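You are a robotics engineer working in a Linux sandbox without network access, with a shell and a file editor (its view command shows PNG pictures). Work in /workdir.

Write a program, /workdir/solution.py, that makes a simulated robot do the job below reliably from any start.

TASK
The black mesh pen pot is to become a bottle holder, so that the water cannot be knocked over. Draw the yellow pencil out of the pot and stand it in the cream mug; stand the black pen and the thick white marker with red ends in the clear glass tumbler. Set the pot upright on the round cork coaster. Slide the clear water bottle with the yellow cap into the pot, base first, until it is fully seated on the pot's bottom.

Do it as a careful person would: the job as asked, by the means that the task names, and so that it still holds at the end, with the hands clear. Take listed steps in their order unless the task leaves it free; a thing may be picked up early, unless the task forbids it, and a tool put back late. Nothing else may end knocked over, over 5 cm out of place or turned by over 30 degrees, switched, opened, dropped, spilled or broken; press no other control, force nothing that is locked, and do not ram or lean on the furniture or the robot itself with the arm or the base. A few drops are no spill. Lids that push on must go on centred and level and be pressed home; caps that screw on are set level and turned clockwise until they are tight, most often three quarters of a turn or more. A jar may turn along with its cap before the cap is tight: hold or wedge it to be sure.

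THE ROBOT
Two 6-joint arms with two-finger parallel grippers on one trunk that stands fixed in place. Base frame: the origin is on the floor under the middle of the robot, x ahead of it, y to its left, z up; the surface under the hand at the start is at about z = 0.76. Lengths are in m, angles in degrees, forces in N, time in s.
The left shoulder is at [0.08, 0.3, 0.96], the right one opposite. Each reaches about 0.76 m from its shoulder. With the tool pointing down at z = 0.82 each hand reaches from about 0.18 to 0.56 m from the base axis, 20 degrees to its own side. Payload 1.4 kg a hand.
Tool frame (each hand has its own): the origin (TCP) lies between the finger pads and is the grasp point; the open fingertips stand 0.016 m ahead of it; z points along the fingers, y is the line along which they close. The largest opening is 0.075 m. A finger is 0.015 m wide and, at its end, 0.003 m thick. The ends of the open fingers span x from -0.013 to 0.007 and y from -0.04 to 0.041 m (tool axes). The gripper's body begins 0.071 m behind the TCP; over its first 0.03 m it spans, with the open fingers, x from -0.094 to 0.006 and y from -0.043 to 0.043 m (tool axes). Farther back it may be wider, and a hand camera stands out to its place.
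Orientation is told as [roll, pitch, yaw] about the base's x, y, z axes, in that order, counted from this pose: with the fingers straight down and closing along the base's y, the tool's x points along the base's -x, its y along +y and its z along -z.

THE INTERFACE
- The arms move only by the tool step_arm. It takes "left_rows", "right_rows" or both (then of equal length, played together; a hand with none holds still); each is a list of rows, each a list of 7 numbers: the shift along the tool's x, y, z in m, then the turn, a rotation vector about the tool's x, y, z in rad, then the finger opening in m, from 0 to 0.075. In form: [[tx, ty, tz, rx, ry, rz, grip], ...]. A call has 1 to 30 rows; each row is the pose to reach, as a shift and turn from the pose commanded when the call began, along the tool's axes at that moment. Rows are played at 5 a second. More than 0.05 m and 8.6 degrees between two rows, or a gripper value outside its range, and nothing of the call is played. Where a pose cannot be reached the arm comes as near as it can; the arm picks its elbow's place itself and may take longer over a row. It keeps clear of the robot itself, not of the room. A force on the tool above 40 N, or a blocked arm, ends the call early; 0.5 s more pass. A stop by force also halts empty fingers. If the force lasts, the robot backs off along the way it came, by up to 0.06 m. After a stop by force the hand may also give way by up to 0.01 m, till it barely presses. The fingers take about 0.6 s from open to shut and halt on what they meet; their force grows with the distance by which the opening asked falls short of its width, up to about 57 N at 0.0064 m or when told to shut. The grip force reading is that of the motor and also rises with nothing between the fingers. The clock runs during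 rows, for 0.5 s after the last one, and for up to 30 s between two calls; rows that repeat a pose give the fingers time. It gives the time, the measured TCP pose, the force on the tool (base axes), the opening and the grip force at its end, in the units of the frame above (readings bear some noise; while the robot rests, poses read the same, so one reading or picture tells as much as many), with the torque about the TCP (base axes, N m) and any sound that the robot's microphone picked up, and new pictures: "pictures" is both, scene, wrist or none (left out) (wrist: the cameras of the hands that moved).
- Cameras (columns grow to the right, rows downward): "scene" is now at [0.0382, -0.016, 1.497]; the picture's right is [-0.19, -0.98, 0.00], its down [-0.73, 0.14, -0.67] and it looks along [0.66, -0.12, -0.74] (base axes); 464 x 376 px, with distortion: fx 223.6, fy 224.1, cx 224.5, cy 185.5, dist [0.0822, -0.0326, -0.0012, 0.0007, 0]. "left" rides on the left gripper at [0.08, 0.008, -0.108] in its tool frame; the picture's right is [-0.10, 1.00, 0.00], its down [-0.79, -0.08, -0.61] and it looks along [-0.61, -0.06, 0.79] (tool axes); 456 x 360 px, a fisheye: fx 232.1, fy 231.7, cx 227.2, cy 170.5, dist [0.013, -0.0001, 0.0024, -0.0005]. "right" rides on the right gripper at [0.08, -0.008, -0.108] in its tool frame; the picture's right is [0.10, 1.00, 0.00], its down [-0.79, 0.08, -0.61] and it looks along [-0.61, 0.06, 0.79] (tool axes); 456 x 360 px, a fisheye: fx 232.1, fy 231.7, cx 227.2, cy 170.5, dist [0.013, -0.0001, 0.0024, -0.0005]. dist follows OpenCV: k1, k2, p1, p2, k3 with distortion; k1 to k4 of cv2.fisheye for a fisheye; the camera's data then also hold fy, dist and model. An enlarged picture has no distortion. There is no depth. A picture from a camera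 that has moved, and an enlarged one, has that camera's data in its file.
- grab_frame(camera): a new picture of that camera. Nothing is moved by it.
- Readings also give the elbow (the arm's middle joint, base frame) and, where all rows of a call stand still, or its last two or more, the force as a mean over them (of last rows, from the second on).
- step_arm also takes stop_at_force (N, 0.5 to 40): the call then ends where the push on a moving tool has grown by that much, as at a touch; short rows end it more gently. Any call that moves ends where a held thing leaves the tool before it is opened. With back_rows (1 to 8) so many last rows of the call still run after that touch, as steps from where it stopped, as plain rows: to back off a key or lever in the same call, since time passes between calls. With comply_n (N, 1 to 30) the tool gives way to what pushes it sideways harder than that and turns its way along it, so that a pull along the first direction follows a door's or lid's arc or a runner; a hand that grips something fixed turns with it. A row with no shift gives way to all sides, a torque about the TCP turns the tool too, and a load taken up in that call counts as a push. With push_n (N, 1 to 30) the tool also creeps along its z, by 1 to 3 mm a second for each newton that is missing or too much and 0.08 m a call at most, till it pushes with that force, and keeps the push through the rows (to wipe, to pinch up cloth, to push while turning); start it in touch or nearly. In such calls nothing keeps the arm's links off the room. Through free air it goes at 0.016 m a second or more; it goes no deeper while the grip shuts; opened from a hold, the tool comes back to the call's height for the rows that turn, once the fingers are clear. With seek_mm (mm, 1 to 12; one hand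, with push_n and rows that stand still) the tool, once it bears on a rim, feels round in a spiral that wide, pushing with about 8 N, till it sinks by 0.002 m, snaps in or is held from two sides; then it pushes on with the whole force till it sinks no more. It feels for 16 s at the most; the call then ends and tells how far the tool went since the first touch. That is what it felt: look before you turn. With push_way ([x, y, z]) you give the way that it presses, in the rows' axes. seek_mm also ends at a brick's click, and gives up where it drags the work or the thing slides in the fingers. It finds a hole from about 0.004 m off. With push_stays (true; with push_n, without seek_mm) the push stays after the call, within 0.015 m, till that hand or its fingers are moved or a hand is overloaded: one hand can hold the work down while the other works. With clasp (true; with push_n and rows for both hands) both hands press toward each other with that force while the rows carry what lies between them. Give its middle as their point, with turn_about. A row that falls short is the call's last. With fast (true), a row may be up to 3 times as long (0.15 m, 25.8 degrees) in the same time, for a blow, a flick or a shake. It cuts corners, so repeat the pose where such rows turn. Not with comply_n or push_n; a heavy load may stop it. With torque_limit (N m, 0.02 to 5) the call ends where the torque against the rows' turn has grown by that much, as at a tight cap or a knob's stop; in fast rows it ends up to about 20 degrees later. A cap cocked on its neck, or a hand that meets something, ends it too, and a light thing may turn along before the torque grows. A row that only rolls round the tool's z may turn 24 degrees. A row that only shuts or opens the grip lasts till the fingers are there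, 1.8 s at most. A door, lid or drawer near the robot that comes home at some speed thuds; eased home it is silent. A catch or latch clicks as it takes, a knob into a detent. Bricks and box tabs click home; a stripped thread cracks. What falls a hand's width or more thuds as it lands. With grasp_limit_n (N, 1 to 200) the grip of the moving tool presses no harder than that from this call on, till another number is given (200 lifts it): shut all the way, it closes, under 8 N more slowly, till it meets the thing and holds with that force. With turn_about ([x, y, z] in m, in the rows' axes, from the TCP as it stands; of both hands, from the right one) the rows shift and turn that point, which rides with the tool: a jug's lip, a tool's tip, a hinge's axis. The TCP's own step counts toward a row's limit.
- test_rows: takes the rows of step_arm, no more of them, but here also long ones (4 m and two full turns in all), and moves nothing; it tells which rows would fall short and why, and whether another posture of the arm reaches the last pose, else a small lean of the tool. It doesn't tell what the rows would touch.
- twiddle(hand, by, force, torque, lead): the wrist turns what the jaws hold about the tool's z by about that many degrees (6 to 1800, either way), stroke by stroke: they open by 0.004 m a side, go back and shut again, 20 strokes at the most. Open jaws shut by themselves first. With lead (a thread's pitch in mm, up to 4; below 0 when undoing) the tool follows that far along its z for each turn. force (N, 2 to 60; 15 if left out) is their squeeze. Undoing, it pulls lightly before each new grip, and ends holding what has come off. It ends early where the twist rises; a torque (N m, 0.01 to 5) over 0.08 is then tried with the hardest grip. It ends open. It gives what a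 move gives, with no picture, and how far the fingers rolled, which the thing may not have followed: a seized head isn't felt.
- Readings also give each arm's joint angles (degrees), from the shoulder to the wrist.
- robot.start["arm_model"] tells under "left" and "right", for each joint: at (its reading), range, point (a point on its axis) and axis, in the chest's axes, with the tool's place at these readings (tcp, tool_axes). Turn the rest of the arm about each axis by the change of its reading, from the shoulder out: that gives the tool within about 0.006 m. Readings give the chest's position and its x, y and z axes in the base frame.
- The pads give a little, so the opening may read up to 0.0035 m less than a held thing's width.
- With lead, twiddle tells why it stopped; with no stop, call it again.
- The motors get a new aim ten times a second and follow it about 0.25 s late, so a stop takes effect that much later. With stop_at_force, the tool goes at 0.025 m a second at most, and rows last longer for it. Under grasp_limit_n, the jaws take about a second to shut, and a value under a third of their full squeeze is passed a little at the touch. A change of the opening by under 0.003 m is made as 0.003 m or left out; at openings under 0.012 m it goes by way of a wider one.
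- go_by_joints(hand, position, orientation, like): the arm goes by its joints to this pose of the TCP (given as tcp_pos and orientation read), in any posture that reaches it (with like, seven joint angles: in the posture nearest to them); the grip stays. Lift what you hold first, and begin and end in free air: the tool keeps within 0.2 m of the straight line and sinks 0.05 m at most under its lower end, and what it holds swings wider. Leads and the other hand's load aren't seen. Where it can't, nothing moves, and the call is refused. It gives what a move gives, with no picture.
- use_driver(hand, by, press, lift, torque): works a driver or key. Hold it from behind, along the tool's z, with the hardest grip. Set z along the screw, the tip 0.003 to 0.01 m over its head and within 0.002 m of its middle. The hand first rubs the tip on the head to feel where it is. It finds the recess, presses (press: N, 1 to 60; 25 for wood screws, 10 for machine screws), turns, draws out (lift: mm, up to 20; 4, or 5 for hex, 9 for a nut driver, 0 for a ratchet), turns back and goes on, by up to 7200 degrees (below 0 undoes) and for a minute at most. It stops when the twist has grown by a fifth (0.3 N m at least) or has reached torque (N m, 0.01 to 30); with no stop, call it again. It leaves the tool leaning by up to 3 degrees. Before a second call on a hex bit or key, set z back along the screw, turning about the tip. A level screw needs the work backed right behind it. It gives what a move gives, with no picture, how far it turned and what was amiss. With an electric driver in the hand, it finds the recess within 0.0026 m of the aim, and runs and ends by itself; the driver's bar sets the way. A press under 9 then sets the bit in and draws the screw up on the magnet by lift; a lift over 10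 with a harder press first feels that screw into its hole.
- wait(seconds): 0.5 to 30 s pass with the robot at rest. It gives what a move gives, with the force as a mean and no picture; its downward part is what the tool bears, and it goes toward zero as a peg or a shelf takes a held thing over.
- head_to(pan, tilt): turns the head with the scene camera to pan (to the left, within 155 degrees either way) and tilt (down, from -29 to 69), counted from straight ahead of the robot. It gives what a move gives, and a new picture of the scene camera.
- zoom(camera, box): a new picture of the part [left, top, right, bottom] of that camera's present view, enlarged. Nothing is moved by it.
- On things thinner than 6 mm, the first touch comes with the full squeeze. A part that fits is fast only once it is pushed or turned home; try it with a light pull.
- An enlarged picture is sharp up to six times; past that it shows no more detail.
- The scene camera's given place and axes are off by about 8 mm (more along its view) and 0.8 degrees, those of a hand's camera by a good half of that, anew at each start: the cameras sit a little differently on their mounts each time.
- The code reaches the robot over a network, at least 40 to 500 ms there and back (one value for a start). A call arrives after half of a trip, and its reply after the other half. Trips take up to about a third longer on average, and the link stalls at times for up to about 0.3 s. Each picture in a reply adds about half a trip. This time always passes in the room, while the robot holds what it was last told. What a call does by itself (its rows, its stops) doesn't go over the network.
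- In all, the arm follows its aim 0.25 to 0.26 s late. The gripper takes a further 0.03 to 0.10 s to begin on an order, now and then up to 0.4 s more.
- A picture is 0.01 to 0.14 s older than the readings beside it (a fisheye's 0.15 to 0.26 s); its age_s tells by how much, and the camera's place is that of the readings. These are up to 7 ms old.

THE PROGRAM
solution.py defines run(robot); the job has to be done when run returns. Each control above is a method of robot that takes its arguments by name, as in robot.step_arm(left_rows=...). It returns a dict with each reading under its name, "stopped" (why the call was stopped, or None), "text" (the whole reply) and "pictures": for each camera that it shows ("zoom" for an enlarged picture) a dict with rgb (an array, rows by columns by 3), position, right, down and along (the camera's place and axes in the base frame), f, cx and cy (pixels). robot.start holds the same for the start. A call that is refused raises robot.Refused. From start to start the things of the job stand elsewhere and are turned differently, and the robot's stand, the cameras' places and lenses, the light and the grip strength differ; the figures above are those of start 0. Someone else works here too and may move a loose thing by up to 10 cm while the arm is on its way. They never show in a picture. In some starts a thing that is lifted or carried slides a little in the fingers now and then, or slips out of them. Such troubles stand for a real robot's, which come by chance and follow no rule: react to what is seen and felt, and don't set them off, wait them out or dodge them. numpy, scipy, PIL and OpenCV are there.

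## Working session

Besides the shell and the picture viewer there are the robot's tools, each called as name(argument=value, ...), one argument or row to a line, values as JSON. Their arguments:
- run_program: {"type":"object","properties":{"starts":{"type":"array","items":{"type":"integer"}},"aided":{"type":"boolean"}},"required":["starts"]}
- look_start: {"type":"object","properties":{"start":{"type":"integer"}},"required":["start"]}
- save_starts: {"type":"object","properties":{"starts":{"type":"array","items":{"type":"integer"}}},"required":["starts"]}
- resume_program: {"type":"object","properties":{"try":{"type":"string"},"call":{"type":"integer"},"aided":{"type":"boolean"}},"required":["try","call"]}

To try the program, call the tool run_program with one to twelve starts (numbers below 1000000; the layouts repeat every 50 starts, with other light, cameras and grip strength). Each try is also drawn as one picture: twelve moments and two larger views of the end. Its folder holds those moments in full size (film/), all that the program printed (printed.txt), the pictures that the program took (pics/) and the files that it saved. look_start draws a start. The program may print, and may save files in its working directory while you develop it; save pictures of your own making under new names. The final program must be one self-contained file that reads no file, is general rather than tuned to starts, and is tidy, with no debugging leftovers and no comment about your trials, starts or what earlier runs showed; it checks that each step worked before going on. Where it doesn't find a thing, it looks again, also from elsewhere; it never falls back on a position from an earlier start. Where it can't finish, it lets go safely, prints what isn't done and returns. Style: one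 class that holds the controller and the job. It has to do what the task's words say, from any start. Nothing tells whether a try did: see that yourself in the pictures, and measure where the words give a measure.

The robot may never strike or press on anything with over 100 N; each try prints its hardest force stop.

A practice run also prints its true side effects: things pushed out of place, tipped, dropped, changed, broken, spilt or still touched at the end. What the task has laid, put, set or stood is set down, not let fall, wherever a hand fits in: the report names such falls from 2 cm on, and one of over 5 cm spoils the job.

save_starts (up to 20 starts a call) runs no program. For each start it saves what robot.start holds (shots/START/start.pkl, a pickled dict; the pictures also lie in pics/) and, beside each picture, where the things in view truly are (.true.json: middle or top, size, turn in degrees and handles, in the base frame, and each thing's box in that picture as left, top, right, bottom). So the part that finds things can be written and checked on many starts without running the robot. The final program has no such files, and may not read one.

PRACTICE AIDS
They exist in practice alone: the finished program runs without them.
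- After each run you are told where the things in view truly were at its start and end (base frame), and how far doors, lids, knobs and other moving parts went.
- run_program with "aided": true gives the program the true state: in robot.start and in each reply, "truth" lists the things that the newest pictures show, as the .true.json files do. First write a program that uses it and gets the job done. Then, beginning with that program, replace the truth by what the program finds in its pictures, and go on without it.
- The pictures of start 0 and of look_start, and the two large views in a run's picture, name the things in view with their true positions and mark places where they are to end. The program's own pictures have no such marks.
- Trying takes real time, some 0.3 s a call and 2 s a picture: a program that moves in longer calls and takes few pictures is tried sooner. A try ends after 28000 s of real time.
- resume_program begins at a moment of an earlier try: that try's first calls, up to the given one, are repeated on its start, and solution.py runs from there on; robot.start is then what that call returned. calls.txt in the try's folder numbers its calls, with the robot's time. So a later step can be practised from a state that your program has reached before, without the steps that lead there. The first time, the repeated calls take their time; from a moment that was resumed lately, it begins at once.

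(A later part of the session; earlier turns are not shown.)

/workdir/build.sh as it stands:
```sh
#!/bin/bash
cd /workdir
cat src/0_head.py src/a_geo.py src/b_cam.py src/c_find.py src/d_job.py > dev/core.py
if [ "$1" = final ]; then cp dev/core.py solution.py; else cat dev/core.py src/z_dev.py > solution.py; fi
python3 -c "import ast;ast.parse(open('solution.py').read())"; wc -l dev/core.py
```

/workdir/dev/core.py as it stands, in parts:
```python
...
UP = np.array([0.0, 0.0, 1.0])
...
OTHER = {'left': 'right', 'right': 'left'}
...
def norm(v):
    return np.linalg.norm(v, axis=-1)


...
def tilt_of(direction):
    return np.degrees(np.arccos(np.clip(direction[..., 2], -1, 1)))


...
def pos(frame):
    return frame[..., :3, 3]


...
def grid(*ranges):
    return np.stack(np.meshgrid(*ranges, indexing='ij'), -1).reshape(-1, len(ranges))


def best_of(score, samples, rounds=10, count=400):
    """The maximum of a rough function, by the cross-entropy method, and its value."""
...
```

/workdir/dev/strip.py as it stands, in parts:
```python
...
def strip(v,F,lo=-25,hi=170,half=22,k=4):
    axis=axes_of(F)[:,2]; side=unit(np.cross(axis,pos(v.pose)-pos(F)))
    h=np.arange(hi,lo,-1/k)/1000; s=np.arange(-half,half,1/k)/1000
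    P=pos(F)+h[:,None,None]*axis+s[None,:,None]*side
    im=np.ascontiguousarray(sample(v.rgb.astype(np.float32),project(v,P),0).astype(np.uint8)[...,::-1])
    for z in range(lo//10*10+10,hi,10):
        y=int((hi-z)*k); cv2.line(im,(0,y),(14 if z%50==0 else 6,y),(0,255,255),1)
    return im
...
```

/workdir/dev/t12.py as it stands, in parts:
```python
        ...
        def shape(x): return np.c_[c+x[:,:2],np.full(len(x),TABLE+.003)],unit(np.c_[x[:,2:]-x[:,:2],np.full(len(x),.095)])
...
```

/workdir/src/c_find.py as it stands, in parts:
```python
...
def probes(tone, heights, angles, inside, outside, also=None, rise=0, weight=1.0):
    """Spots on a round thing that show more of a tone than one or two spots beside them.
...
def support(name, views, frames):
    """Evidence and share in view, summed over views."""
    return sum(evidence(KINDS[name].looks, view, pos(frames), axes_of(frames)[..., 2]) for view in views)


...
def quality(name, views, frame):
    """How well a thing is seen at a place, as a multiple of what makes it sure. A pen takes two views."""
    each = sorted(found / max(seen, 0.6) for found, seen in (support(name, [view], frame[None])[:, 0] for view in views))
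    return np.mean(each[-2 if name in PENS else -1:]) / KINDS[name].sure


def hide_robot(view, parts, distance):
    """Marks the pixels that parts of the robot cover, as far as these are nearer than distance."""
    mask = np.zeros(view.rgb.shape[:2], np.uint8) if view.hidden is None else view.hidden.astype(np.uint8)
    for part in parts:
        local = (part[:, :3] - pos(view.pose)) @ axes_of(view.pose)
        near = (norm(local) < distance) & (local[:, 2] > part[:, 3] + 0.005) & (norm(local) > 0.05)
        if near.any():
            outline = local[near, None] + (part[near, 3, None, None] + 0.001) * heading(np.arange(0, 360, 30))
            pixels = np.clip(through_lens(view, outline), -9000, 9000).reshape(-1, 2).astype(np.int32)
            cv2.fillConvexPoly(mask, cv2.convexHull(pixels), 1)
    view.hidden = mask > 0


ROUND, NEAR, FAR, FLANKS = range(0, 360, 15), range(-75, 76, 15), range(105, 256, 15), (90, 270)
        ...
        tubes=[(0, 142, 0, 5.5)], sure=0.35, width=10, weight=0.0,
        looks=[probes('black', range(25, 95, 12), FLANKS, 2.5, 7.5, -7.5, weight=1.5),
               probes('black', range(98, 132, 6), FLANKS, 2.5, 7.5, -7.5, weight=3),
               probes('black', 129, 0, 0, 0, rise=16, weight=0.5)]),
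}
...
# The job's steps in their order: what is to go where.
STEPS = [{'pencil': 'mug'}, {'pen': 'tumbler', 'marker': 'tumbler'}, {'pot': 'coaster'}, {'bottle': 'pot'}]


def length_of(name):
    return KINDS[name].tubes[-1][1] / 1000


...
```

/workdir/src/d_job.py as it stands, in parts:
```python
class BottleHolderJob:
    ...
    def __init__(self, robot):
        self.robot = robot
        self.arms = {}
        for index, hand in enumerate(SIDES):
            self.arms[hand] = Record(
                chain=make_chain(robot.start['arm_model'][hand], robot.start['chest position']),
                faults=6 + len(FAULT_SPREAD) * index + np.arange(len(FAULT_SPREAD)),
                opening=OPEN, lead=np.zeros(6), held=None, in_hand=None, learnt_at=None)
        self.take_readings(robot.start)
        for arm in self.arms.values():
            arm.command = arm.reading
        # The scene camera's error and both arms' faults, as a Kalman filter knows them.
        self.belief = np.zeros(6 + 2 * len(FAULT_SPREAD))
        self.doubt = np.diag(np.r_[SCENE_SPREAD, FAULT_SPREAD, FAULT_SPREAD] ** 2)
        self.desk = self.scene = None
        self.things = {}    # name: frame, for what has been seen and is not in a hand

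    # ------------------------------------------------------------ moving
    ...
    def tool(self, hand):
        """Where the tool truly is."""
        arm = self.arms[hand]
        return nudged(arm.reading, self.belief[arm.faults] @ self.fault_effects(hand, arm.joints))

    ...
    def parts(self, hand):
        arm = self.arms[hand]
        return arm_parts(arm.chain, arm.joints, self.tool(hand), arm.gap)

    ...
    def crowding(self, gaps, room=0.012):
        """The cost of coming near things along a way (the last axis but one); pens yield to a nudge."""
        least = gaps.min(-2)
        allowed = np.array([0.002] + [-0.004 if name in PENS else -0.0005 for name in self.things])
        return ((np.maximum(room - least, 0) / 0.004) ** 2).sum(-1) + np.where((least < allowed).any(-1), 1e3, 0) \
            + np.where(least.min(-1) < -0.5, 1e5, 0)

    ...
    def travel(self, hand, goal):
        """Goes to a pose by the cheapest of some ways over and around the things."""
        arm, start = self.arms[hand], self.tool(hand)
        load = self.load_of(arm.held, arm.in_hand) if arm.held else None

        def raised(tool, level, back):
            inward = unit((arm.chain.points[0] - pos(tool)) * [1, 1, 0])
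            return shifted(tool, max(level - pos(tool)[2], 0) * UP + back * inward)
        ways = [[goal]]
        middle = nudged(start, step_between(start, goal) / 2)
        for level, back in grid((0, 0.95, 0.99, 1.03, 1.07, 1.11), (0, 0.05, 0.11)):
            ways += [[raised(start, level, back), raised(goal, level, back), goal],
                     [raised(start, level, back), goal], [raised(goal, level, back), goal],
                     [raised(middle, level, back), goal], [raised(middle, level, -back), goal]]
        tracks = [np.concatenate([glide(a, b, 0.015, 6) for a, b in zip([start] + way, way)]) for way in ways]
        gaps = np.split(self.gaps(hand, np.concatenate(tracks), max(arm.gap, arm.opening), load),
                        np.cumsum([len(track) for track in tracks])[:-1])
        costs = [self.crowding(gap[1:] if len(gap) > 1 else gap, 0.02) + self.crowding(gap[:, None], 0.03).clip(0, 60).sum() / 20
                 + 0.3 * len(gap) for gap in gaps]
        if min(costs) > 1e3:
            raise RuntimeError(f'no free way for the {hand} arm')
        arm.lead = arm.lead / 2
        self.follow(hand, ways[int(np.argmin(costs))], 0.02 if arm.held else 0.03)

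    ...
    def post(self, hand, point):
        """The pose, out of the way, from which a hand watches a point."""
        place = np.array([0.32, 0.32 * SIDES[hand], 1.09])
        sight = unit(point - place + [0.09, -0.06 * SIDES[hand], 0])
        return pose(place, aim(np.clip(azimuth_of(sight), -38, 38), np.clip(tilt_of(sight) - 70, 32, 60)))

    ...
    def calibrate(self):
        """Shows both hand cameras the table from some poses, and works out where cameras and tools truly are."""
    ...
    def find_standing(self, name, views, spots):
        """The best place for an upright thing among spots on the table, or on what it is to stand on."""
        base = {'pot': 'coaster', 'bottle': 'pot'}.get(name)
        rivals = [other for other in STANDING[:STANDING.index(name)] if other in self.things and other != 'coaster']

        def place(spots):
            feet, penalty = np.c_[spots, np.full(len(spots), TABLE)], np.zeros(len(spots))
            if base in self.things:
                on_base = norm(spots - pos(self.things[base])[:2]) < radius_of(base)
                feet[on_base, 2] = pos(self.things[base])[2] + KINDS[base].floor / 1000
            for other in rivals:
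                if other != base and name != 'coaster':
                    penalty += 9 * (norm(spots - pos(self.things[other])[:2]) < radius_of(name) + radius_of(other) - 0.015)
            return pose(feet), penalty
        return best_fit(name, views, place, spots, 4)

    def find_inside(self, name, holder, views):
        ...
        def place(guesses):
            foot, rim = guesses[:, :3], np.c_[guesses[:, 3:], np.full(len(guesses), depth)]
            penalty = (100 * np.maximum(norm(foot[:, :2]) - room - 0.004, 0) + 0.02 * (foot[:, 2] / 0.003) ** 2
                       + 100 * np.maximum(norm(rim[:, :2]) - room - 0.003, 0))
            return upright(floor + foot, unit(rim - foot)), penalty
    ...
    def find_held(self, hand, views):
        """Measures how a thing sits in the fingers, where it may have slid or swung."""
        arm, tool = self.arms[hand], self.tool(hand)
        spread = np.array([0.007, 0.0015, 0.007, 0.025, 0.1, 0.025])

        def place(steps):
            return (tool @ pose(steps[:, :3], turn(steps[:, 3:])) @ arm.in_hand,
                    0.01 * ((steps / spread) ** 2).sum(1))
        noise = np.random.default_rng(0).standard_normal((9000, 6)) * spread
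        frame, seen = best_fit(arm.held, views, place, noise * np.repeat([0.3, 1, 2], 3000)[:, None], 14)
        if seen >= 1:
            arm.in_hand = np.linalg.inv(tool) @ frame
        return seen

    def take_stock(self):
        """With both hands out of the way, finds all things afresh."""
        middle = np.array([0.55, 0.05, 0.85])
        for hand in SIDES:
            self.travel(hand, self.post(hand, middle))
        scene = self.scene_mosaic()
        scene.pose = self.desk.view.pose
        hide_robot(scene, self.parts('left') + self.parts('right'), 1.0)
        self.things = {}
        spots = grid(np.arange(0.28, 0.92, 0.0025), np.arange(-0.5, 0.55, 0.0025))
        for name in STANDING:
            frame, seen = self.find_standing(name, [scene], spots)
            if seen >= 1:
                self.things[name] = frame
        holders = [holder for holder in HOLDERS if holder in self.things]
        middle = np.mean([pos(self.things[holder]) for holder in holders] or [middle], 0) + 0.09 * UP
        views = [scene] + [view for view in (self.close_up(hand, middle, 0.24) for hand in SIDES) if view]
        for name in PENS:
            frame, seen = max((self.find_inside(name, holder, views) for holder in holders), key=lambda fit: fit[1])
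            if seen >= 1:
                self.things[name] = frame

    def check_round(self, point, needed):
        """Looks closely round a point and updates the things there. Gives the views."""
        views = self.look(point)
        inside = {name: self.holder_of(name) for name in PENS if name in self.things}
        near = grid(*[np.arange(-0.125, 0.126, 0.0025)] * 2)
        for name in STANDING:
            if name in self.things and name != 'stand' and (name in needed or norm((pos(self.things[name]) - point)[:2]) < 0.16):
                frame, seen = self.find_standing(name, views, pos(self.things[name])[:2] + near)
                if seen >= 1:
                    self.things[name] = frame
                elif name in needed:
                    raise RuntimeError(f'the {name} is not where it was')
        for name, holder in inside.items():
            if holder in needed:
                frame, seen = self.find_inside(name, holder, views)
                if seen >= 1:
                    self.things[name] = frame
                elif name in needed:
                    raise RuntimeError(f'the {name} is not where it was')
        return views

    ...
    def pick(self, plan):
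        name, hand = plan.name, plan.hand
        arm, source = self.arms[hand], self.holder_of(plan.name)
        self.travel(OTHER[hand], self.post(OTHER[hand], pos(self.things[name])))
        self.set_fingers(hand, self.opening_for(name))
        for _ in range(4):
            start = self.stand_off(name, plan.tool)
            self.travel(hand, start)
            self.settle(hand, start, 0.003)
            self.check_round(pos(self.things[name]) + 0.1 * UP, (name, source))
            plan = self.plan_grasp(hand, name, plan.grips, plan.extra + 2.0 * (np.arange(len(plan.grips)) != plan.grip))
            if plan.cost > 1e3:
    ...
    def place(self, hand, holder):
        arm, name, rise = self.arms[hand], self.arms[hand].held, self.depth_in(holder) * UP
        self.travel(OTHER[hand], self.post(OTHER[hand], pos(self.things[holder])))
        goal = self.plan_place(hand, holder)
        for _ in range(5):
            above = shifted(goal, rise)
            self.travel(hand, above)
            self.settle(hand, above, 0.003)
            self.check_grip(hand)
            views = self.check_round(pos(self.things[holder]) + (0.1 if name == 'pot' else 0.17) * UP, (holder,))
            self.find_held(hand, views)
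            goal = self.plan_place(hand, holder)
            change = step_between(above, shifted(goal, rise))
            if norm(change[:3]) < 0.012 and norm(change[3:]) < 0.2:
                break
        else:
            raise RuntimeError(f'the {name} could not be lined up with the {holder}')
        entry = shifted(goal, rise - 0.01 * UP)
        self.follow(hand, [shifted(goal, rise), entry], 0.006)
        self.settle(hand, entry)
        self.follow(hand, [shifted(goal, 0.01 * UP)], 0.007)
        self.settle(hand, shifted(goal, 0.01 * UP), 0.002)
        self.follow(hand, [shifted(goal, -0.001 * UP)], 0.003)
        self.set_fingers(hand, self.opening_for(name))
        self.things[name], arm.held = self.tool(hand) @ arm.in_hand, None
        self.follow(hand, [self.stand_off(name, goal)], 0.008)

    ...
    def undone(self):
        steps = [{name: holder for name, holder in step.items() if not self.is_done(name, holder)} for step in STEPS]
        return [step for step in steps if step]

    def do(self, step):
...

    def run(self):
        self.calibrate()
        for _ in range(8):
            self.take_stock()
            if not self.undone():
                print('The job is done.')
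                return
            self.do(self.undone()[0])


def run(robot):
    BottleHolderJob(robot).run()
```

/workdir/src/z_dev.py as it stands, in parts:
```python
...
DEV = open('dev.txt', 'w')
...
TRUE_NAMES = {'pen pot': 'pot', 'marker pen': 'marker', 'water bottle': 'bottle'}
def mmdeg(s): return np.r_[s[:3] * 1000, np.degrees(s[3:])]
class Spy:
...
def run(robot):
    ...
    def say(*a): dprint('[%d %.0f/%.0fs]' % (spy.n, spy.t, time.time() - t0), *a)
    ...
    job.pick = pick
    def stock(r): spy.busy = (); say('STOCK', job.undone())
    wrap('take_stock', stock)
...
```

View /workdir/view/a.png

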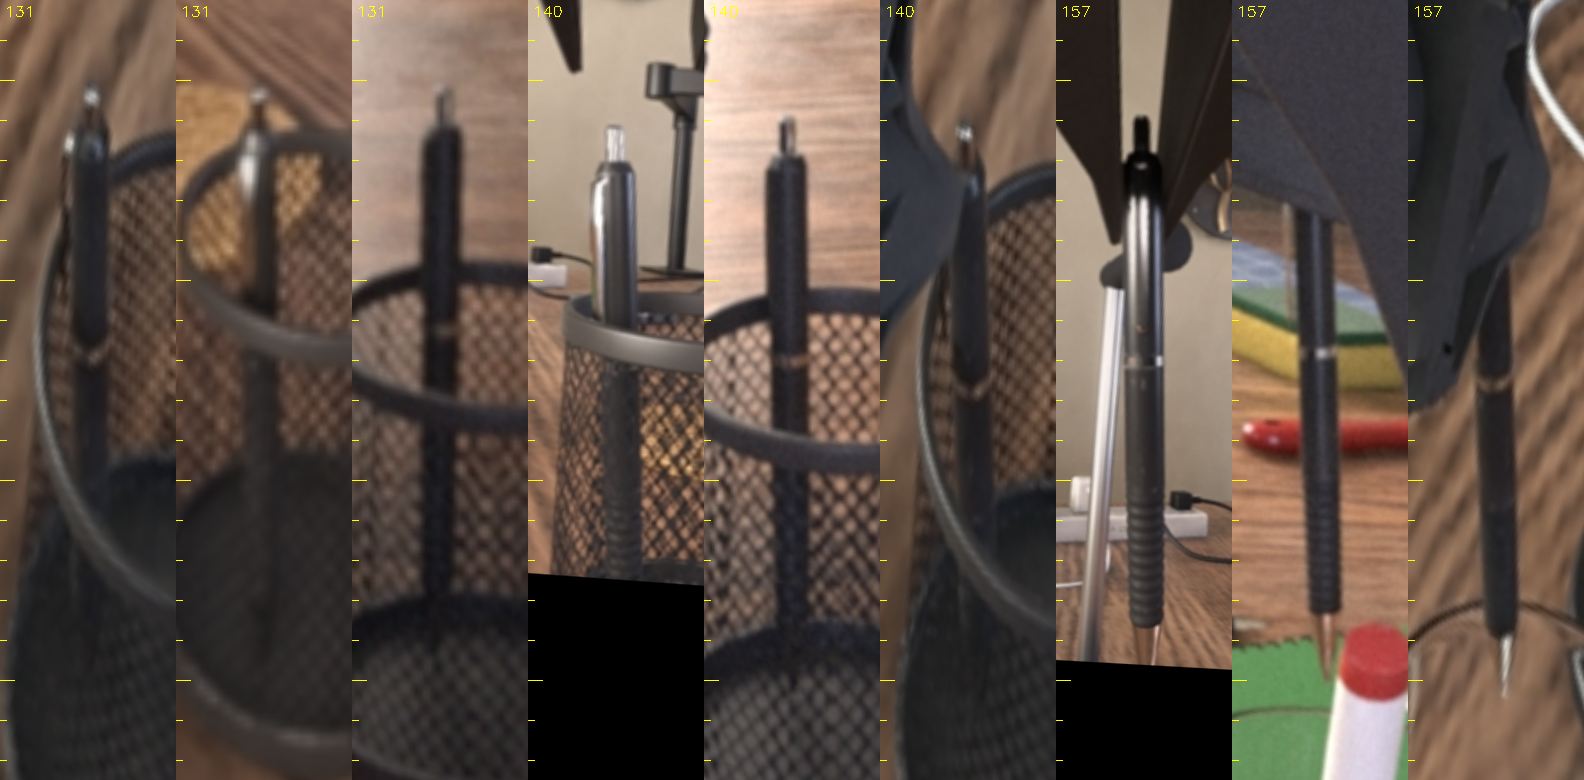

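```bash
cd /workdir; cat > dev/ed.py <<'E'
def sub(f,*pairs):
    p='/workdir/src/'+f; s=open(p).read()
    for a,b in zip(pairs[::2],pairs[1::2]):
        assert s.count(a)==1,(s.count(a),a)
        s=s.replace(a,b)
    open(p,'w').write(s)
def swap(f,name,new):
    "replace a whole def (method or function)"
    import re
    p='/workdir/src/'+f; s=open(p).read()
    m=re.search(r'^( *)def %s\(.*?(?=\n\n+(?:\1| {0,4})(?:def |# ---|class |[A-Z]+[, ])|\Z)'%name,s,re.S|re.M); assert m,name
    ind=len(m.group(1)); L=s[m.start():].split('\n'); n=1
    while n<len(L) and (not L[n].strip() or len(L[n])-len(L[n].lstrip())>ind): n+=1
    while not L[n-1].strip(): n-=1
    open(p,'w').write(s[:m.start()]+'\n'.join([new.strip('\n')]+L[n:]))
E
python3 - <<'E'
import sys; sys.path.insert(0,'dev')
from ed import *
sub('c_find.py',"""        looks=[probes('black', range(25, 95, 12), FLANKS, 2.5, 7.5, -7.5, weight=1.5),
               probes('black', range(98, 132, 6), FLANKS, 2.5, 7.5, -7.5, weight=3),
               probes('black', 129, 0, 0, 0, rise=16, weight=0.5)]),""",
"""        looks=[probes('black', range(20, 95, 9), FLANKS, 2.5, 7.5, -7.5, weight=2.5),
               probes('black', range(100, 132, 6), FLANKS, 2.5, 7.5, -7.5, weight=2.5),
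               probes('black', 129, FLANKS, 3, 3, rise=8, weight=0.6),
               probes('black', (19, 23), FLANKS, 2, 2, rise=-10, weight=0.8)]),""")
swap('c_find.py','best_fit','''
def best_fit(name, views, place, guesses, rounds=8, unseen=0.0):
    """The best borne-out frame of a thing, and its quality.

    place turns guesses into frames and a penalty for each; unseen is the evidence credited to hidden parts.
    """
    def score(some):
        frames, penalty = place(some)
        found, seen = support(name, views, frames)
        return found - unseen * seen - penalty
    frames = place(best_of(score, guesses, rounds, 60 * guesses.shape[1])[0][None])[0]
    return frames[0], quality(name, views, frames[0])
''')
sub('d_job.py',"""        return best_fit(name, views, place, spots, 4)""",
"""        rough, _ = best_fit(name, views, place, spots, 2)
        return best_fit(name, views, place, pos(rough)[:2] + grid(*[np.arange(-0.004, 0.0041, 0.0004)] * 2), 0)""",
"0.02 * (foot[:, 2] / 0.003) ** 2","0.05 * (foot[:, 2] / 0.002) ** 2",
"""                    0.01 * ((steps / spread) ** 2).sum(1))""","""                    0.03 * np.log1p((steps / spread) ** 2).sum(1))""",
"noise * np.repeat([0.3, 1, 2], 3000)[:, None], 14)","noise * np.repeat([0.3, 1, 2], 3000)[:, None], 14, 0.4)",
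"""        self.things = {}
        spots = grid""","""        before, self.things = self.things, {}
        spots = grid""",
"""            frame, seen = self.find_standing(name, [scene], spots)
            if seen >= 1:""","""            frame, seen = self.find_standing(name, [scene], spots)
            if is_sure(frame, seen, before.get(name)):""",
"""                frame, seen = self.find_standing(name, views, pos(self.things[name])[:2] + near)
                if seen >= 1:""","""                frame, seen = self.find_standing(name, views, pos(self.things[name])[:2] + near)
                if is_sure(frame, seen, self.things[name]):""",
"np.clip(tilt_of(sight) - 70, 32, 60)","np.clip(tilt_of(sight) - 76, 26, 60)",
"self.post(OTHER[hand], pos(self.things[name])))","self.post(OTHER[hand], pos(self.things[name]) + 0.08 * UP))",
"self.post(OTHER[hand], pos(self.things[holder])))","self.post(OTHER[hand], pos(self.things[holder]) + 0.14 * UP))",
"middle = np.array([0.55, 0.05, 0.85])","middle = np.array([0.55, 0.05, 0.82])",
"""        gaps = np.split(self.gaps(hand, np.concatenate(tracks), max(arm.gap, arm.opening), load),
                        np.cumsum([len(track) for track in tracks])[:-1])
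        costs = [self.crowding(gap[1:] if len(gap) > 1 else gap, 0.02) + self.crowding(gap[:, None], 0.03).clip(0, 60).sum() / 20
                 + 0.3 * len(gap) for gap in gaps]""",
"""        gaps = self.gaps(hand, np.concatenate([start[None]] + tracks), max(arm.gap, arm.opening), load)
        gaps = gaps[1:] + np.clip(0.004 - gaps[0], 0, 0.03) * (gaps[0] > -0.5)
        costs = [self.crowding(gap, 0.02) + self.crowding(gap[:, None], 0.03).clip(0, 60).sum() / 20 + 0.3 * len(gap)
                 for gap in np.split(gaps, np.cumsum([len(track) for track in tracks])[:-1])]""")
sub('c_find.py','''def hide_robot(''','''def is_sure(frame, seen, before):
    """Whether a find counts. Less evidence will do where the thing was last seen."""
    return seen >= (0.5 if before is not None and norm(pos(frame) - pos(before)) < 0.008 else 1)


def hide_robot(''',"""{'bottle': 'pot'}]
""","""{'bottle': 'pot'}]
GOALS = {name: holder for step in STEPS for name, holder in step.items()}
""")
swap('d_job.py','run','''
    def run(self):
        self.calibrate()
        setbacks = 0
        for _ in range(20):
            try:
                for hand, arm in self.arms.items():
                    if arm.held:
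                        self.place(hand, GOALS[arm.held])
                self.take_stock()
                if not self.undone():
                    print('The job is done.')
                    return
                self.do(self.undone()[0])
            except (RuntimeError, self.robot.Refused) as setback:
                print(f'Setback: {setback}.')
                setbacks += 1
                if setbacks > 3:
                    break
''')
sub('z_dev.py',"def mmdeg(s)","_print = print\ndef print(*a, **k):\n    _print(*a, **k)\n    if 'file' not in k: _print('PRINT', *a, file=DEV, flush=True)\ndef mmdeg(s)",
"    def stock(r):","""    def truth(n):
        a = spy.truth.get(n); return '' if a is None else 'true %s z %s' % (np.array(a['centre']) * 1000 - [0, 0, 760], a.get('foot_top_z'))
    g_fit = job.find_held
    def held2(h, V): r = g_fit(h, V); n = job.arms[h].held; say('     centre', (job.tool(h) @ job.arms[h].in_hand @ [0, 0, length_of(n) / 2, 1])[:3] * 1000 - [0, 0, 760], truth(n)); return r
    job.find_held = held2
    def stock(r):""")
E
./build.sh; tail -30 src/d_job.py
```

```text
1211 dev/core.py
            raise RuntimeError(f'the {missing[0]} was not found')
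        plans = [self.plan_pick(name, holder, SIDES) for name, holder in step.items()]
        plan = min(plans, key=lambda plan: plan.cost)
        if plan.cost > 1e3:
            raise RuntimeError(f'no way to move the {plan.name}')
        self.pick(plan)
        self.place(plan.hand, step[plan.name])

    def run(self):
        self.calibrate()
        setbacks = 0
        for _ in range(20):
            try:
                for hand, arm in self.arms.items():
                    if arm.held:
                        self.place(hand, GOALS[arm.held])
                self.take_stock()
                if not self.undone():
                    print('The job is done.')
                    return
                self.do(self.undone()[0])
            except (RuntimeError, self.robot.Refused) as setback:
                print(f'Setback: {setback}.')
                setbacks += 1
                if setbacks > 3:
                    break


def run(robot):
    BottleHolderJob(robot).run()
```

run_program(
  starts=[0,1,2,3],
  aided=true,
)

```text
start 0: the program ran to its end; ended at 467 s after 263 calls; force stops 0; side effects: none; picture: runs/011_start0/film.png
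truly, at the start (base frame, m): pencil middle [0.432, 0.029, 0.849], turned 48.0 degrees; mug middle [0.497, 0.199, 0.807], turned 33.0 degrees; marker pen middle [0.469, 0.047, 0.831], turned -86.0 degrees; tumbler middle [0.637, 0.178, 0.806], turned -93.0 degrees; pen middle [0.461, 0.026, 0.835], turned 103.0 degrees; pen pot middle [0.453, 0.053, 0.809], turned 168.0 degrees; coaster middle [0.642, -0.032, 0.763], turned 167.0 degrees; water bottle middle [0.524, -0.266, 0.866], turned 167.0 degrees; lid middle [0.524, -0.266, 0.97], turned 167.0 degrees; backtick key middle [0.49, -0.571, 0.792], slid to -0.0 (shut 0.0, open 0.004); escape key middle [0.514, -0.566, 0.795], slid to -0.0 (shut 0.0, open 0.004); tab key middle [0.473, -0.58, 0.79], slid to -0.0 (shut 0.0, open 0.004); control key middle [0.417, -0.589, 0.785], slid to -0.0 (shut 0.0, open 0.004); caps lock key middle [0.455, -0.586, 0.788], slid to -0.0 (shut 0.0, open 0.004); shift key middle [0.437, -0.595, 0.787], slid to -0.0 (shut 0.0, open 0.004); one key middle [0.494, -0.59, 0.792], slid to -0.0 (shut 0.0, open 0.004)
truly, at the end (base frame, m): pencil middle [0.468, 0.177, 0.838], turned 46.0 degrees; mug middle [0.497, 0.199, 0.807], turned 33.0 degrees; marker pen middle [0.62, 0.162, 0.84], turned 43.0 degrees; tumbler middle [0.637, 0.178, 0.806], turned -93.0 degrees; pen middle [0.663, 0.193, 0.842], turned -147.0 degrees; pen pot middle [0.651, -0.029, 0.815], turned 173.0 degrees; coaster middle [0.642, -0.032, 0.763], turned 167.0 degrees; water bottle middle [0.476, -0.266, 0.866], turned 175.0 degrees; lid middle [0.476, -0.266, 0.97], turned 175.0 degrees; headphones middle [0.688, -0.528, 0.802], turned -90.0 degrees; headphone lead middle [0.67, -0.517, 0.77]; six key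 middle [0.514, -0.683, 0.792], slid to -0.0 (shut 0.0, open 0.004)
truly, parts that move: backtick key slides from 0 (shut) to 4 (open) mm: -0 at the start, -0 to -0 on the way, -0 at the end; escape key slides from 0 (shut) to 4 (open) mm: -0 at the start, -0 to -0 on the way, -0 at the end; tab key slides from 0 (shut) to 4 (open) mm: -0 at the start, -0 to -0 on the way, -0 at the end; control key slides from 0 (shut) to 4 (open) mm: -0 at the start, -0 to -0 on the way, -0 at the end; caps lock key slides from 0 (shut) to 4 (open) mm: -0 at the start, -0 to -0 on the way, -0 at the end; shift key slides from 0 (shut) to 4 (open) mm: -0 at the start, -0 to -0 on the way, -0 at the end; one key slides from 0 (shut) to 4 (open) mm: -0 at the start, -0 to -0 on the way, -0 at the end; monitor power button slides from 0 (shut) to 2 (open) mm: -0 at the start, -0 to -0 on the way, -0 at the end
Setback: the bottle is not in the fingers.
Setback: the right arm was stopped: stopped in row 4 (right hand): the held thing left the tool; the commanded pose is now the measured one.
Setback: the bottle is not in the fingers.
Setback: the right arm was stopped: stopped in row 4 (right hand): the held thing left the tool; the commanded pose is now the measured one.

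start 1: the program ran to its end; ended at 424 s after 278 calls; force stops 0; side effects: none; picture: runs/011_start1/film.png
truly, at the start (base frame, m): pencil middle [0.492, 0.098, 0.849], turned -145.0 degrees; mug middle [0.458, 0.309, 0.807], turned -110.0 degrees; marker pen middle [0.452, 0.089, 0.831], turned 80.0 degrees; tumbler middle [0.659, 0.132, 0.806], turned 33.0 degrees; pen middle [0.465, 0.108, 0.835], turned -90.0 degrees; pen pot middle [0.466, 0.08, 0.809], turned -26.0 degrees; coaster middle [0.609, -0.024, 0.763], turned -102.0 degrees; water bottle middle [0.586, -0.176, 0.866], turned -36.0 degrees; lid middle [0.586, -0.176, 0.97], turned -36.0 degrees; backtick key middle [0.49, -0.521, 0.792], slid to -0.0 (shut 0.0, open 0.004); tab key middle [0.473, -0.53, 0.79], slid to -0.0 (shut 0.0, open 0.004); control key middle [0.417, -0.539, 0.785], slid to -0.0 (shut 0.0, open 0.004); escape key middle [0.514, -0.516, 0.795], slid to -0.0 (shut 0.0, open 0.004); caps lock key middle [0.455, -0.536, 0.788], slid to -0.0 (shut 0.0, open 0.004); shift key middle [0.437, -0.545, 0.787], slid to -0.0 (shut 0.0, open 0.004); one key middle [0.494, -0.54, 0.792], slid to -0.0 (shut 0.0, open 0.004)
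truly, at the end (base frame, m): pencil middle [0.458, 0.308, 0.838], turned 52.0 degrees; mug middle [0.458, 0.309, 0.807], turned -110.0 degrees; marker pen middle [0.641, 0.115, 0.839], turned 44.0 degrees; tumbler middle [0.659, 0.132, 0.806], turned 33.0 degrees; pen middle [0.647, 0.131, 0.828], turned -10.0 degrees; pen pot middle [0.609, -0.022, 0.815], turned -37.0 degrees; coaster middle [0.609, -0.024, 0.763], turned -102.0 degrees; water bottle middle [0.586, -0.176, 0.866], turned -36.0 degrees; lid middle [0.586, -0.176, 0.97], turned -36.0 degrees; control key middle [0.417, -0.539, 0.785], slid to -0.0 (shut 0.0, open 0.004); caps lock key middle [0.455, -0.536, 0.788], slid to -0.0 (shut 0.0, open 0.004); shift key middle [0.437, -0.545, 0.787], slid to -0.0 (shut 0.0, open 0.004); tab key middle [0.473, -0.53, 0.79], slid to -0.0 (shut 0.0, open 0.004); backtick key middle [0.49, -0.521, 0.792], slid to -0.0 (shut 0.0, open 0.004); meta key middle [0.422, -0.562, 0.785], slid to -0.0 (shut 0.0, open 0.004); escape key middle [0.514, -0.516, 0.795], slid to -0.0 (shut 0.0, open 0.004)
truly, parts that move: backtick key slides from 0 (shut) to 4 (open) mm: -0 at the start, -0 to -0 on the way, -0 at the end; tab key slides from 0 (shut) to 4 (open) mm: -0 at the start, -0 to -0 on the way, -0 at the end; control key slides from 0 (shut) to 4 (open) mm: -0 at the start, -0 to -0 on the way, -0 at the end; escape key slides from 0 (shut) to 4 (open) mm: -0 at the start, -0 to -0 on the way, -0 at the end; caps lock key slides from 0 (shut) to 4 (open) mm: -0 at the start, -0 to -0 on the way, -0 at the end; shift key slides from 0 (shut) to 4 (open) mm: -0 at the start, -0 to -0 on the way, -0 at the end; one key slides from 0 (shut) to 4 (open) mm: -0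 at the start, -0 to -0 on the way, -0 at the end; function one key slides from 0 (shut) to 4 (open) mm: -0 at the start, -0 to -0 on the way, -0 at the end
Setback: the pen is not where it was.
Setback: the pen is not where it was.
Setback: no way to move the pot.
Setback: the coaster was not found.

start 2: the program ran to its end; ended at 416 s after 343 calls; force stops 0; side effects: none; picture: runs/011_start2/film.png
truly, at the start (base frame, m): pencil middle [0.495, 0.101, 0.849], turned -34.0 degrees; mug middle [0.656, 0.307, 0.807], turned 62.0 degrees; marker pen middle [0.518, 0.067, 0.831], turned -168.0 degrees; tumbler middle [0.686, 0.099, 0.806], turned 23.0 degrees; pen middle [0.495, 0.072, 0.835], turned 21.0 degrees; pen pot middle [0.521, 0.083, 0.809], turned 86.0 degrees; coaster middle [0.617, -0.129, 0.763], turned 51.0 degrees; water bottle middle [0.484, -0.292, 0.866], turned -125.0 degrees; lid middle [0.484, -0.292, 0.97], turned -126.0 degrees; control key middle [0.467, -0.589, 0.785], slid to -0.0 (shut 0.0, open 0.004); shift key middle [0.487, -0.595, 0.787], slid to -0.0 (shut 0.0, open 0.004); caps lock key middle [0.505, -0.586, 0.788], slid to -0.0 (shut 0.0, open 0.004); tab key middle [0.523, -0.58, 0.79], slid to -0.0 (shut 0.0, open 0.004); meta key middle [0.472, -0.612, 0.785], slid to -0.0 (shut 0.0, open 0.004); backtick key middle [0.54, -0.571, 0.792], slid to -0.0 (shut 0.0, open 0.004); escape key middle [0.564, -0.566, 0.795], slid to -0.0 (shut 0.0, open 0.004)
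truly, at the end (base frame, m): pencil middle [0.624, 0.271, 0.851], turned 36.0 degrees; mug middle [0.656, 0.307, 0.807], turned 62.0 degrees; marker pen middle [0.67, 0.116, 0.839], turned -43.0 degrees; tumbler middle [0.686, 0.099, 0.806], turned 23.0 degrees; pen middle [0.705, 0.078, 0.84], turned 127.0 degrees; pen pot middle [0.674, -0.077, 0.812], turned 66.0 degrees; coaster middle [0.608, -0.137, 0.763], turned 54.0 degrees; water bottle middle [0.674, -0.075, 0.873], turned -114.0 degrees; lid middle [0.679, -0.069, 0.977], turned -114.0 degrees
truly, parts that move: control key slides from 0 (shut) to 4 (open) mm: -0 at the start, -0 to -0 on the way, -0 at the end; shift key slides from 0 (shut) to 4 (open) mm: -0 at the start, -0 to -0 on the way, -0 at the end; caps lock key slides from 0 (shut) to 4 (open) mm: -0 at the start, -0 to -0 on the way, -0 at the end; tab key slides from 0 (shut) to 4 (open) mm: -0 at the start, -0 to -0 on the way, -0 at the end; meta key slides from 0 (shut) to 4 (open) mm: -0 at the start, -0 to -0 on the way, -0 at the end; backtick key slides from 0 (shut) to 4 (open) mm: -0 at the start, -0 to -0 on the way, -0 at the end; escape key slides from 0 (shut) to 4 (open) mm: -0 at the start, -0 to -0 on the way, -0 at the end; one key slides from 0 (shut) to 4 (open) mm: -0 at the start, -0 to -0 on the way, -0 at the end
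Setback: the pot was not found.
Setback: the pot was not found.
Setback: the pot was not found.
Setback: the pot was not found.

start 3: the program ran to its end; ended at 394 s after 285 calls; force stops 0; side effects: none; picture: runs/011_start3/film.png
truly, at the start (base frame, m): pencil middle [0.422, -0.052, 0.849], turned 127.0 degrees; mug middle [0.436, 0.188, 0.807], turned -159.0 degrees; marker pen middle [0.412, -0.012, 0.831], turned -7.0 degrees; tumbler middle [0.565, 0.1, 0.806], turned -12.0 degrees; pen middle [0.431, -0.024, 0.835], turned -178.0 degrees; pen pot middle [0.403, -0.026, 0.809], turned -114.0 degrees; coaster middle [0.548, -0.173, 0.763], turned 160.0 degrees; water bottle middle [0.392, -0.225, 0.866], turned -114.0 degrees; lid middle [0.392, -0.225, 0.97], turned -114.0 degrees; headphones middle [0.638, -0.578, 0.802], turned -90.0 degrees; headphone lead middle [0.62, -0.567, 0.77]; escape key middle [0.464, -0.616, 0.795], slid to -0.0 (shut 0.0, open 0.004); memory stick middle [0.8, -0.203, 0.764], turned -78.0 degrees; backtick key middle [0.44, -0.621, 0.792], slid to -0.0 (shut 0.0, open 0.004); function one key middle [0.468, -0.64, 0.795], slid to -0.0 (shut 0.0, open 0.004); memory stick middle [0.8, -0.152, 0.764], turned -103.0 degrees
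truly, at the end (base frame, m): pencil middle [0.456, 0.175, 0.837], turned 92.0 degrees; mug middle [0.436, 0.188, 0.807], turned -159.0 degrees; marker pen middle [0.544, 0.088, 0.839], turned 17.0 degrees; tumbler middle [0.565, 0.1, 0.806], turned -12.0 degrees; pen middle [0.556, 0.108, 0.828], turned -35.0 degrees; pen pot middle [0.551, -0.17, 0.815], turned -88.0 degrees; coaster middle [0.548, -0.173, 0.763], turned 160.0 degrees; water bottle middle [0.392, -0.225, 0.866], turned -114.0 degrees; lid middle [0.392, -0.225, 0.97], turned -114.0 degrees; backtick key middle [0.44, -0.621, 0.792], slid to -0.0 (shut 0.0, open 0.004); tab key middle [0.423, -0.63, 0.79], slid to -0.0 (shut 0.0, open 0.004); control key middle [0.367, -0.639, 0.785], slid to -0.0 (shut 0.0, open 0.004); caps lock key middle [0.405, -0.636, 0.788], slid to -0.0 (shut 0.0, open 0.004); shift key middle [0.387, -0.645, 0.787], slid to -0.0 (shut 0.0, open 0.004)
truly, parts that move: escape key slides from 0 (shut) to 4 (open) mm: -0 at the start, -0 to -0 on the way, -0 at the end; backtick key slides from 0 (shut) to 4 (open) mm: -0 at the start, -0 to -0 on the way, -0 at the end; function one key slides from 0 (shut) to 4 (open) mm: -0 at the start, -0 to -0 on the way, -0 at the end; control key slides from 0 (shut) to 4 (open) mm: -0 at the start, -0 to -0 on the way, -0 at the end; shift key slides from 0 (shut) to 4 (open) mm: -0 at the start, -0 to -0 on the way, -0 at the end; a key slides from 0 (shut) to 4 (open) mm: -0 at the start, -0 to -0 on the way, -0 at the end; tab key slides from 0 (shut) to 4 (open) mm: -0 at the start, -0 to -0 on the way, -0 at the end; caps lock key slides from 0 (shut) to 4 (open) mm: -0 at the start, -0 to -0 on the way, -0 at the end
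Setback: the pencil does not stay in place.
Setback: the coaster was not found.
Setback: the coaster was not found.
Setback: the coaster was not found.
```

```bash
cd /workdir; cat > dev/brief.sh <<'E'
#!/bin/bash
# brief.sh RUN [from to] : condensed log
f=runs/$1/dev.txt
awk -v a=${2:-0} -v b=${3:-9999} '{ if (match($0,/^\[[0-9]+/)) n=substr($0,2,RLENGTH-1)+0; if (n>=a && n<=b) print }' $f | grep -Ev "${X:-learn|settle|  stand |inside| plan |fingers}" | sed -E 's/^\[([0-9]+) [^]]*\]/\1/; s/ +/ /g' | cut -c1-${W:-170}
E
chmod +x dev/brief.sh; for k in 0 2; do echo == $k; dev/brief.sh 011_start$k | grep -v STOCK; done
```

```text
== 0
37 PICK pencil right
54 LIFTED gap 0.0062
62 held pencil q 2.89 change [ 3. -0.8 2.5 0.2 0.3 -0.2] [474. 182.7 102.7] tilt 9
62 centre [464.5 173.8 187.7] true [466. 168. 193.] z [0.867, 1.039]
84 PICK marker left
97 LIFTED gap 0.0159
105 held marker q 2.09 change [-0.8 0.4 3.2 -0.1 -1.1 0. ] [633. 174.2 110. ] tilt 9
105 centre [624.4 167.9 176.7] true [627. 162. 179.] z [0.871, 1.007]
126 PICK pen left
143 LIFTED gap 0.0089
151 held pen q 2.29 change [-7. 2.3 3.9 -0.5 -3.9 0.5] [650.8 192.4 117.1] tilt 8
151 centre [654.1 201.4 187.5] true [656. 194. 188.] z [0.876, 1.019]
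175 PICK pot right
188 LIFTED gap 0.0057
195 held pot q 1.86 change [-3.7 -2.4 2.8 0.6 -0.8 -1. ] [636.2 -24.6 25.7] tilt 1
195 centre [636. -23.9 74.7] true [638. -28. 75.] z [0.785, 0.885]
220 PICK bottle right
 TEXT 236 t: 422.2 right joints allow a turn about the tool's z of: [130.0, -100.0] stopped in row 4 (right hand): the held thing left the tool; the commanded pose is now
PRINT Setback: the right arm was stopped: stopped in row 4 (right hand): the held thing left the tool; the commanded pose is now the measured one.
248 PICK bottle right
 TEXT 263 t: 467.2 right joints allow a turn about the tool's z of: [130.0, -100.0] stopped in row 4 (right hand): the held thing left the tool; the commanded pose is now
PRINT Setback: the right arm was stopped: stopped in row 4 (right hand): the held thing left the tool; the commanded pose is now the measured one.
263 END
== 2
37 PICK pencil left
58 LIFTED gap 0.0062
67 held pencil q 3.54 change [ 1.4 0.1 0.3 -0. -0. -0. ] [631.7 288.1 102.3] tilt 9
67 centre [622.5 278.7 187.3] true [630. 272. 190.] z [0.864, 1.036]
89 PICK marker left
104 LIFTED gap 0.0162
112 held marker q 1.91 change [ 1.3 0.1 -1. -0. -0.3 0. ] [676. 110.6 113.8] tilt 9
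112 centre [668.1 117.9 180.4] true [676. 110. 181.] z [0.872, 1.01]
135 PICK pen left
148 LIFTED gap 0.0115
155 held pen q 2.20 change [-6.3 1.6 -0.7 -0.2 0.1 0.9] [690.8 93.8 116.1] tilt 9
155 centre [698.2 85.5 186.2] true [704. 79. 189.] z [0.878, 1.02]
180 PICK pot right
198 LIFTED gap 0.005
206 held pot q 2.09 change [-0.3 -0.7 1.5 0. 1.3 0.1] [ 612.9 -119.2 28.5] tilt 2
206 centre [ 614.2 -118.9 77.4] true [ 618. -126. 78.] z [0.789, 0.888]
230 PICK bottle right
251 LIFTED gap 0.0599
 TRUE move pot [27. 26. 1.] tilt 10 call 253
 TRUE move pot [16. 12. -3.] tilt 7 call 254
262 held bottle q 1.11 change [-1.6 -0.1 5.4 0.1 -3.6 -0.3] [ 625.9 -121.9 111.3] tilt 2
262 centre [ 622.1 -122. 219.2] true [ 626. -129. 217.] z [0.869, 1.085]
 TRUE move pot [17. 13. -1.] tilt 5 call 263
272 held bottle q 1.04 change [ 0.3 -0.4 1. -0. -0.4 -0.1] [668.6 -82.4 104.6] tilt 1
272 centre [669.8 -82.1 212.6] true [674. -89. 211.] z [0.864, 1.079]
282 held bottle q 1.12 change [-1.3 -1.9 2.6 0.3 -2.2 -0.8] [684.4 -67.9 102.9] tilt 1
282 centre [682.2 -67.1 210.9] true [687. -74. 209.] z [0.861, 1.078]
 TRUE move pot [-7. 0. 2.] tilt 3 call 288
 TRUE move coaster [-9. -8. 0.] tilt 0 call 288
PRINT Setback: the pot was not found.
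PRINT Setback: the pot was not found.
PRINT Setback: the pot was not found.
PRINT Setback: the pot was not found.
343 END
```

```bash
cd /workdir; X="learn|inside" dev/brief.sh 011_start2 230 292;  X="learn|inside" dev/brief.sh 011_start0 220 263
```

```text
230 STOCK [{'bottle': 'pot'}]
230 plan bottle left cost 10.0 [ 484.7 -290.1 876. ] az -56 dip 20
230 plan bottle right cost 10.0 [ 486.1 -287.6 876. ] az 0 dip 20
230 PICK bottle right
232 fingers right 0.075 gap 0.0745
234 settle [ 1.3 -0.1 0.2 -0. -0.2 0.2] lead [-1.6 0.8 -1.2 0. -0.2 -0.2]
239 stand bottle [ 483.3 -287.6 0. ] tilt 0 q 1.97 3
239 plan bottle right cost 10.0 [ 486.3 -287.6 876. ] az 0 dip 20
244 settle [ 0.9 0.4 1.1 0.1 -0.3 -0.1] lead [ 1.2 -0.3 5.7 -0.2 -1. -0. ]
249 settle [ 0.5 0.2 -0.8 -0.1 0.1 0.1] lead [-2.2 -0.8 -2. -0.4 0.3 0.2]
250 fingers right 0.0 gap 0.0596
251 LIFTED gap 0.0599
252 plan place ('right', 'pot') [ 626.6 -122. 884.1] az 8 dip 20
 TRUE move pot [27. 26. 1.] tilt 10 call 253
 TRUE move pot [16. 12. -3.] tilt 7 call 254
257 settle [ 0.7 -0. -12.5 -0.1 1.7 0.1] lead [13.4 5.9 30. 2.8 -5.7 -0.1]
262 stand coaster [ 736.7 -157.9 0. ] tilt 0 q 1.06 3
262 stand pot [669.6 -81.4 0. ] tilt 0 q 1.03 3
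262 held bottle q 1.11 change [-1.6 -0.1 5.4 0.1 -3.6 -0.3] [ 625.9 -121.9 111.3] tilt 2
262 centre [ 622.1 -122. 219.2] true [ 626. -129. 217.] z [0.869, 1.085]
262 plan place ('right', 'pot') [674.9 -81.1 878.3] az 8 dip 24
 TRUE move pot [17. 13. -1.] tilt 5 call 263
267 settle [ -0.1 0.9 -10.9 -0.1 1.2 0. ] lead [10.3 6.7 30. 2.8 -5.7 -0.2]
272 stand coaster [ 785. -109.5 0. ] tilt 0 q 1.12 3
272 stand pot [684.6 -68.2 0. ] tilt 0 q 1.19 3
272 held bottle q 1.04 change [ 0.3 -0.4 1. -0. -0.4 -0.1] [668.6 -82.4 104.6] tilt 1
272 centre [669.8 -82.1 212.6] true [674. -89. 211.] z [0.864, 1.079]
272 plan place ('right', 'pot') [690.1 -67.7 878.9] az 8 dip 24
277 settle [ 0.5 0.4 -12.7 0.1 1. -0. ] lead [10.6 5.7 30. 2.9 -5.7 -0.1]
282 stand coaster [867.5 -94.5 0. ] tilt 0 q 0.82 3
282 stand pot [684.5 -67.2 0. ] tilt 0 q 1.39 3
282 held bottle q 1.12 change [-1.3 -1.9 2.6 0.3 -2.2 -0.8] [684.4 -67.9 102.9] tilt 1
282 centre [682.2 -67.1 210.9] true [687. -74. 209.] z [0.861, 1.078]
282 plan place ('right', 'pot') [691.2 -65.4 878.6] az 16 dip 26
287 settle [ 0.2 0.5 -11.8 -0. 1. -0. ] lead [12.3 2.2 30. 2.4 -5.7 -0.2]
 TRUE move pot [-7. 0. 2.] tilt 3 call 288
 TRUE move coaster [-9. -8. 0.] tilt 0 call 288
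292 settle [-0.8 -2.1 -3.7 -0.5 0.7 0. ] lead [ 9.3 4.1 26.7 1.1 -4.1 0.2]
220 STOCK [{'bottle': 'pot'}]
220 plan bottle left cost 10.0 [ 527.3 -264.5 876. ] az -48 dip 20
220 plan bottle right cost 10.0 [ 528.3 -261.8 876. ] az 8 dip 20
220 PICK bottle right
222 fingers right 0.075 gap 0.0748
224 settle [ 1.2 0.2 0.4 0.2 -0.2 -0.2] lead [-0.7 1.1 -2.3 0.2 0.1 -0.1]
229 stand bottle [ 525.5 -262.3 0. ] tilt 0 q 1.56 3
229 plan bottle right cost 10.0 [ 528.5 -261.9 876. ] az 8 dip 20
231 settle [ 0.7 0.4 0.7 0.1 -0.1 -0.1] lead [ 2.5 1.1 1.4 0.2 -0.4 0.1]
232 settle [ 0.1 -1.1 0.9 -0. 0.2 -0.1] lead [ 2.5 1.1 1.4 0.2 -0.4 0.1]
233 fingers right 0.0 gap 0.0589
PRINT Setback: the bottle is not in the fingers.
 TEXT 236 t: 422.2 right joints allow a turn about the tool's z of: [130.0, -100.0] stopped in row 4 (right hand): the held thing left the tool; the commanded pose is now
PRINT Setback: the right arm was stopped: stopped in row 4 (right hand): the held thing left the tool; the commanded pose is now the measured one.
244 stand stand [802.6 43.2 0. ] tilt 0 q 1.69 1
244 stand coaster [638.8 -27.1 0. ] tilt 0 q 0.96 1
244 stand mug [480. 194.6 0. ] tilt 0 q 1.58 1
244 stand pot [648.7 -26.2 6. ] tilt 0 q 1.47 1
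244 stand bottle [ 497.6 -262.6 0. ] tilt 0 q 1.66 1
244 stand tumbler [635.8 182.9 0. ] tilt 0 q 4.69 1
248 STOCK [{'bottle': 'pot'}]
248 plan bottle left cost 10.0 [ 499.3 -265.1 876. ] az -56 dip 20
248 plan bottle right cost 10.0 [ 500.6 -262.2 876. ] az 8 dip 20
248 PICK bottle right
250 fingers right 0.075 gap 0.0751
251 settle [ 1.4 -0.9 2. 0. -0.1 0.1] lead [ 0.3 0.1 0.2 0. -0.1 0. ]
256 stand bottle [ 497.5 -261.9 0. ] tilt 0 q 1.58 3
256 plan bottle right cost 10.0 [ 500.5 -261.5 876. ] az 8 dip 20
258 settle [-0.8 -0.3 0.1 -0.2 -0. -0.2] lead [ 3.3 1.1 2.8 0.1 -0.9 -0.1]
259 settle [-0.5 -0.4 0.7 -0.2 0. -0.3] lead [ 3.3 1.1 2.8 0.1 -0.9 -0.1]
260 fingers right 0.0 gap 0.0583
PRINT Setback: the bottle is not in the fingers.
 TEXT 263 t: 467.2 right joints allow a turn about the tool's z of: [130.0, -100.0] stopped in row 4 (right hand): the held thing left the tool; the commanded pose is now
PRINT Setback: the right arm was stopped: stopped in row 4 (right hand): the held thing left the tool; the commanded pose is now the measured one.
263 END
```

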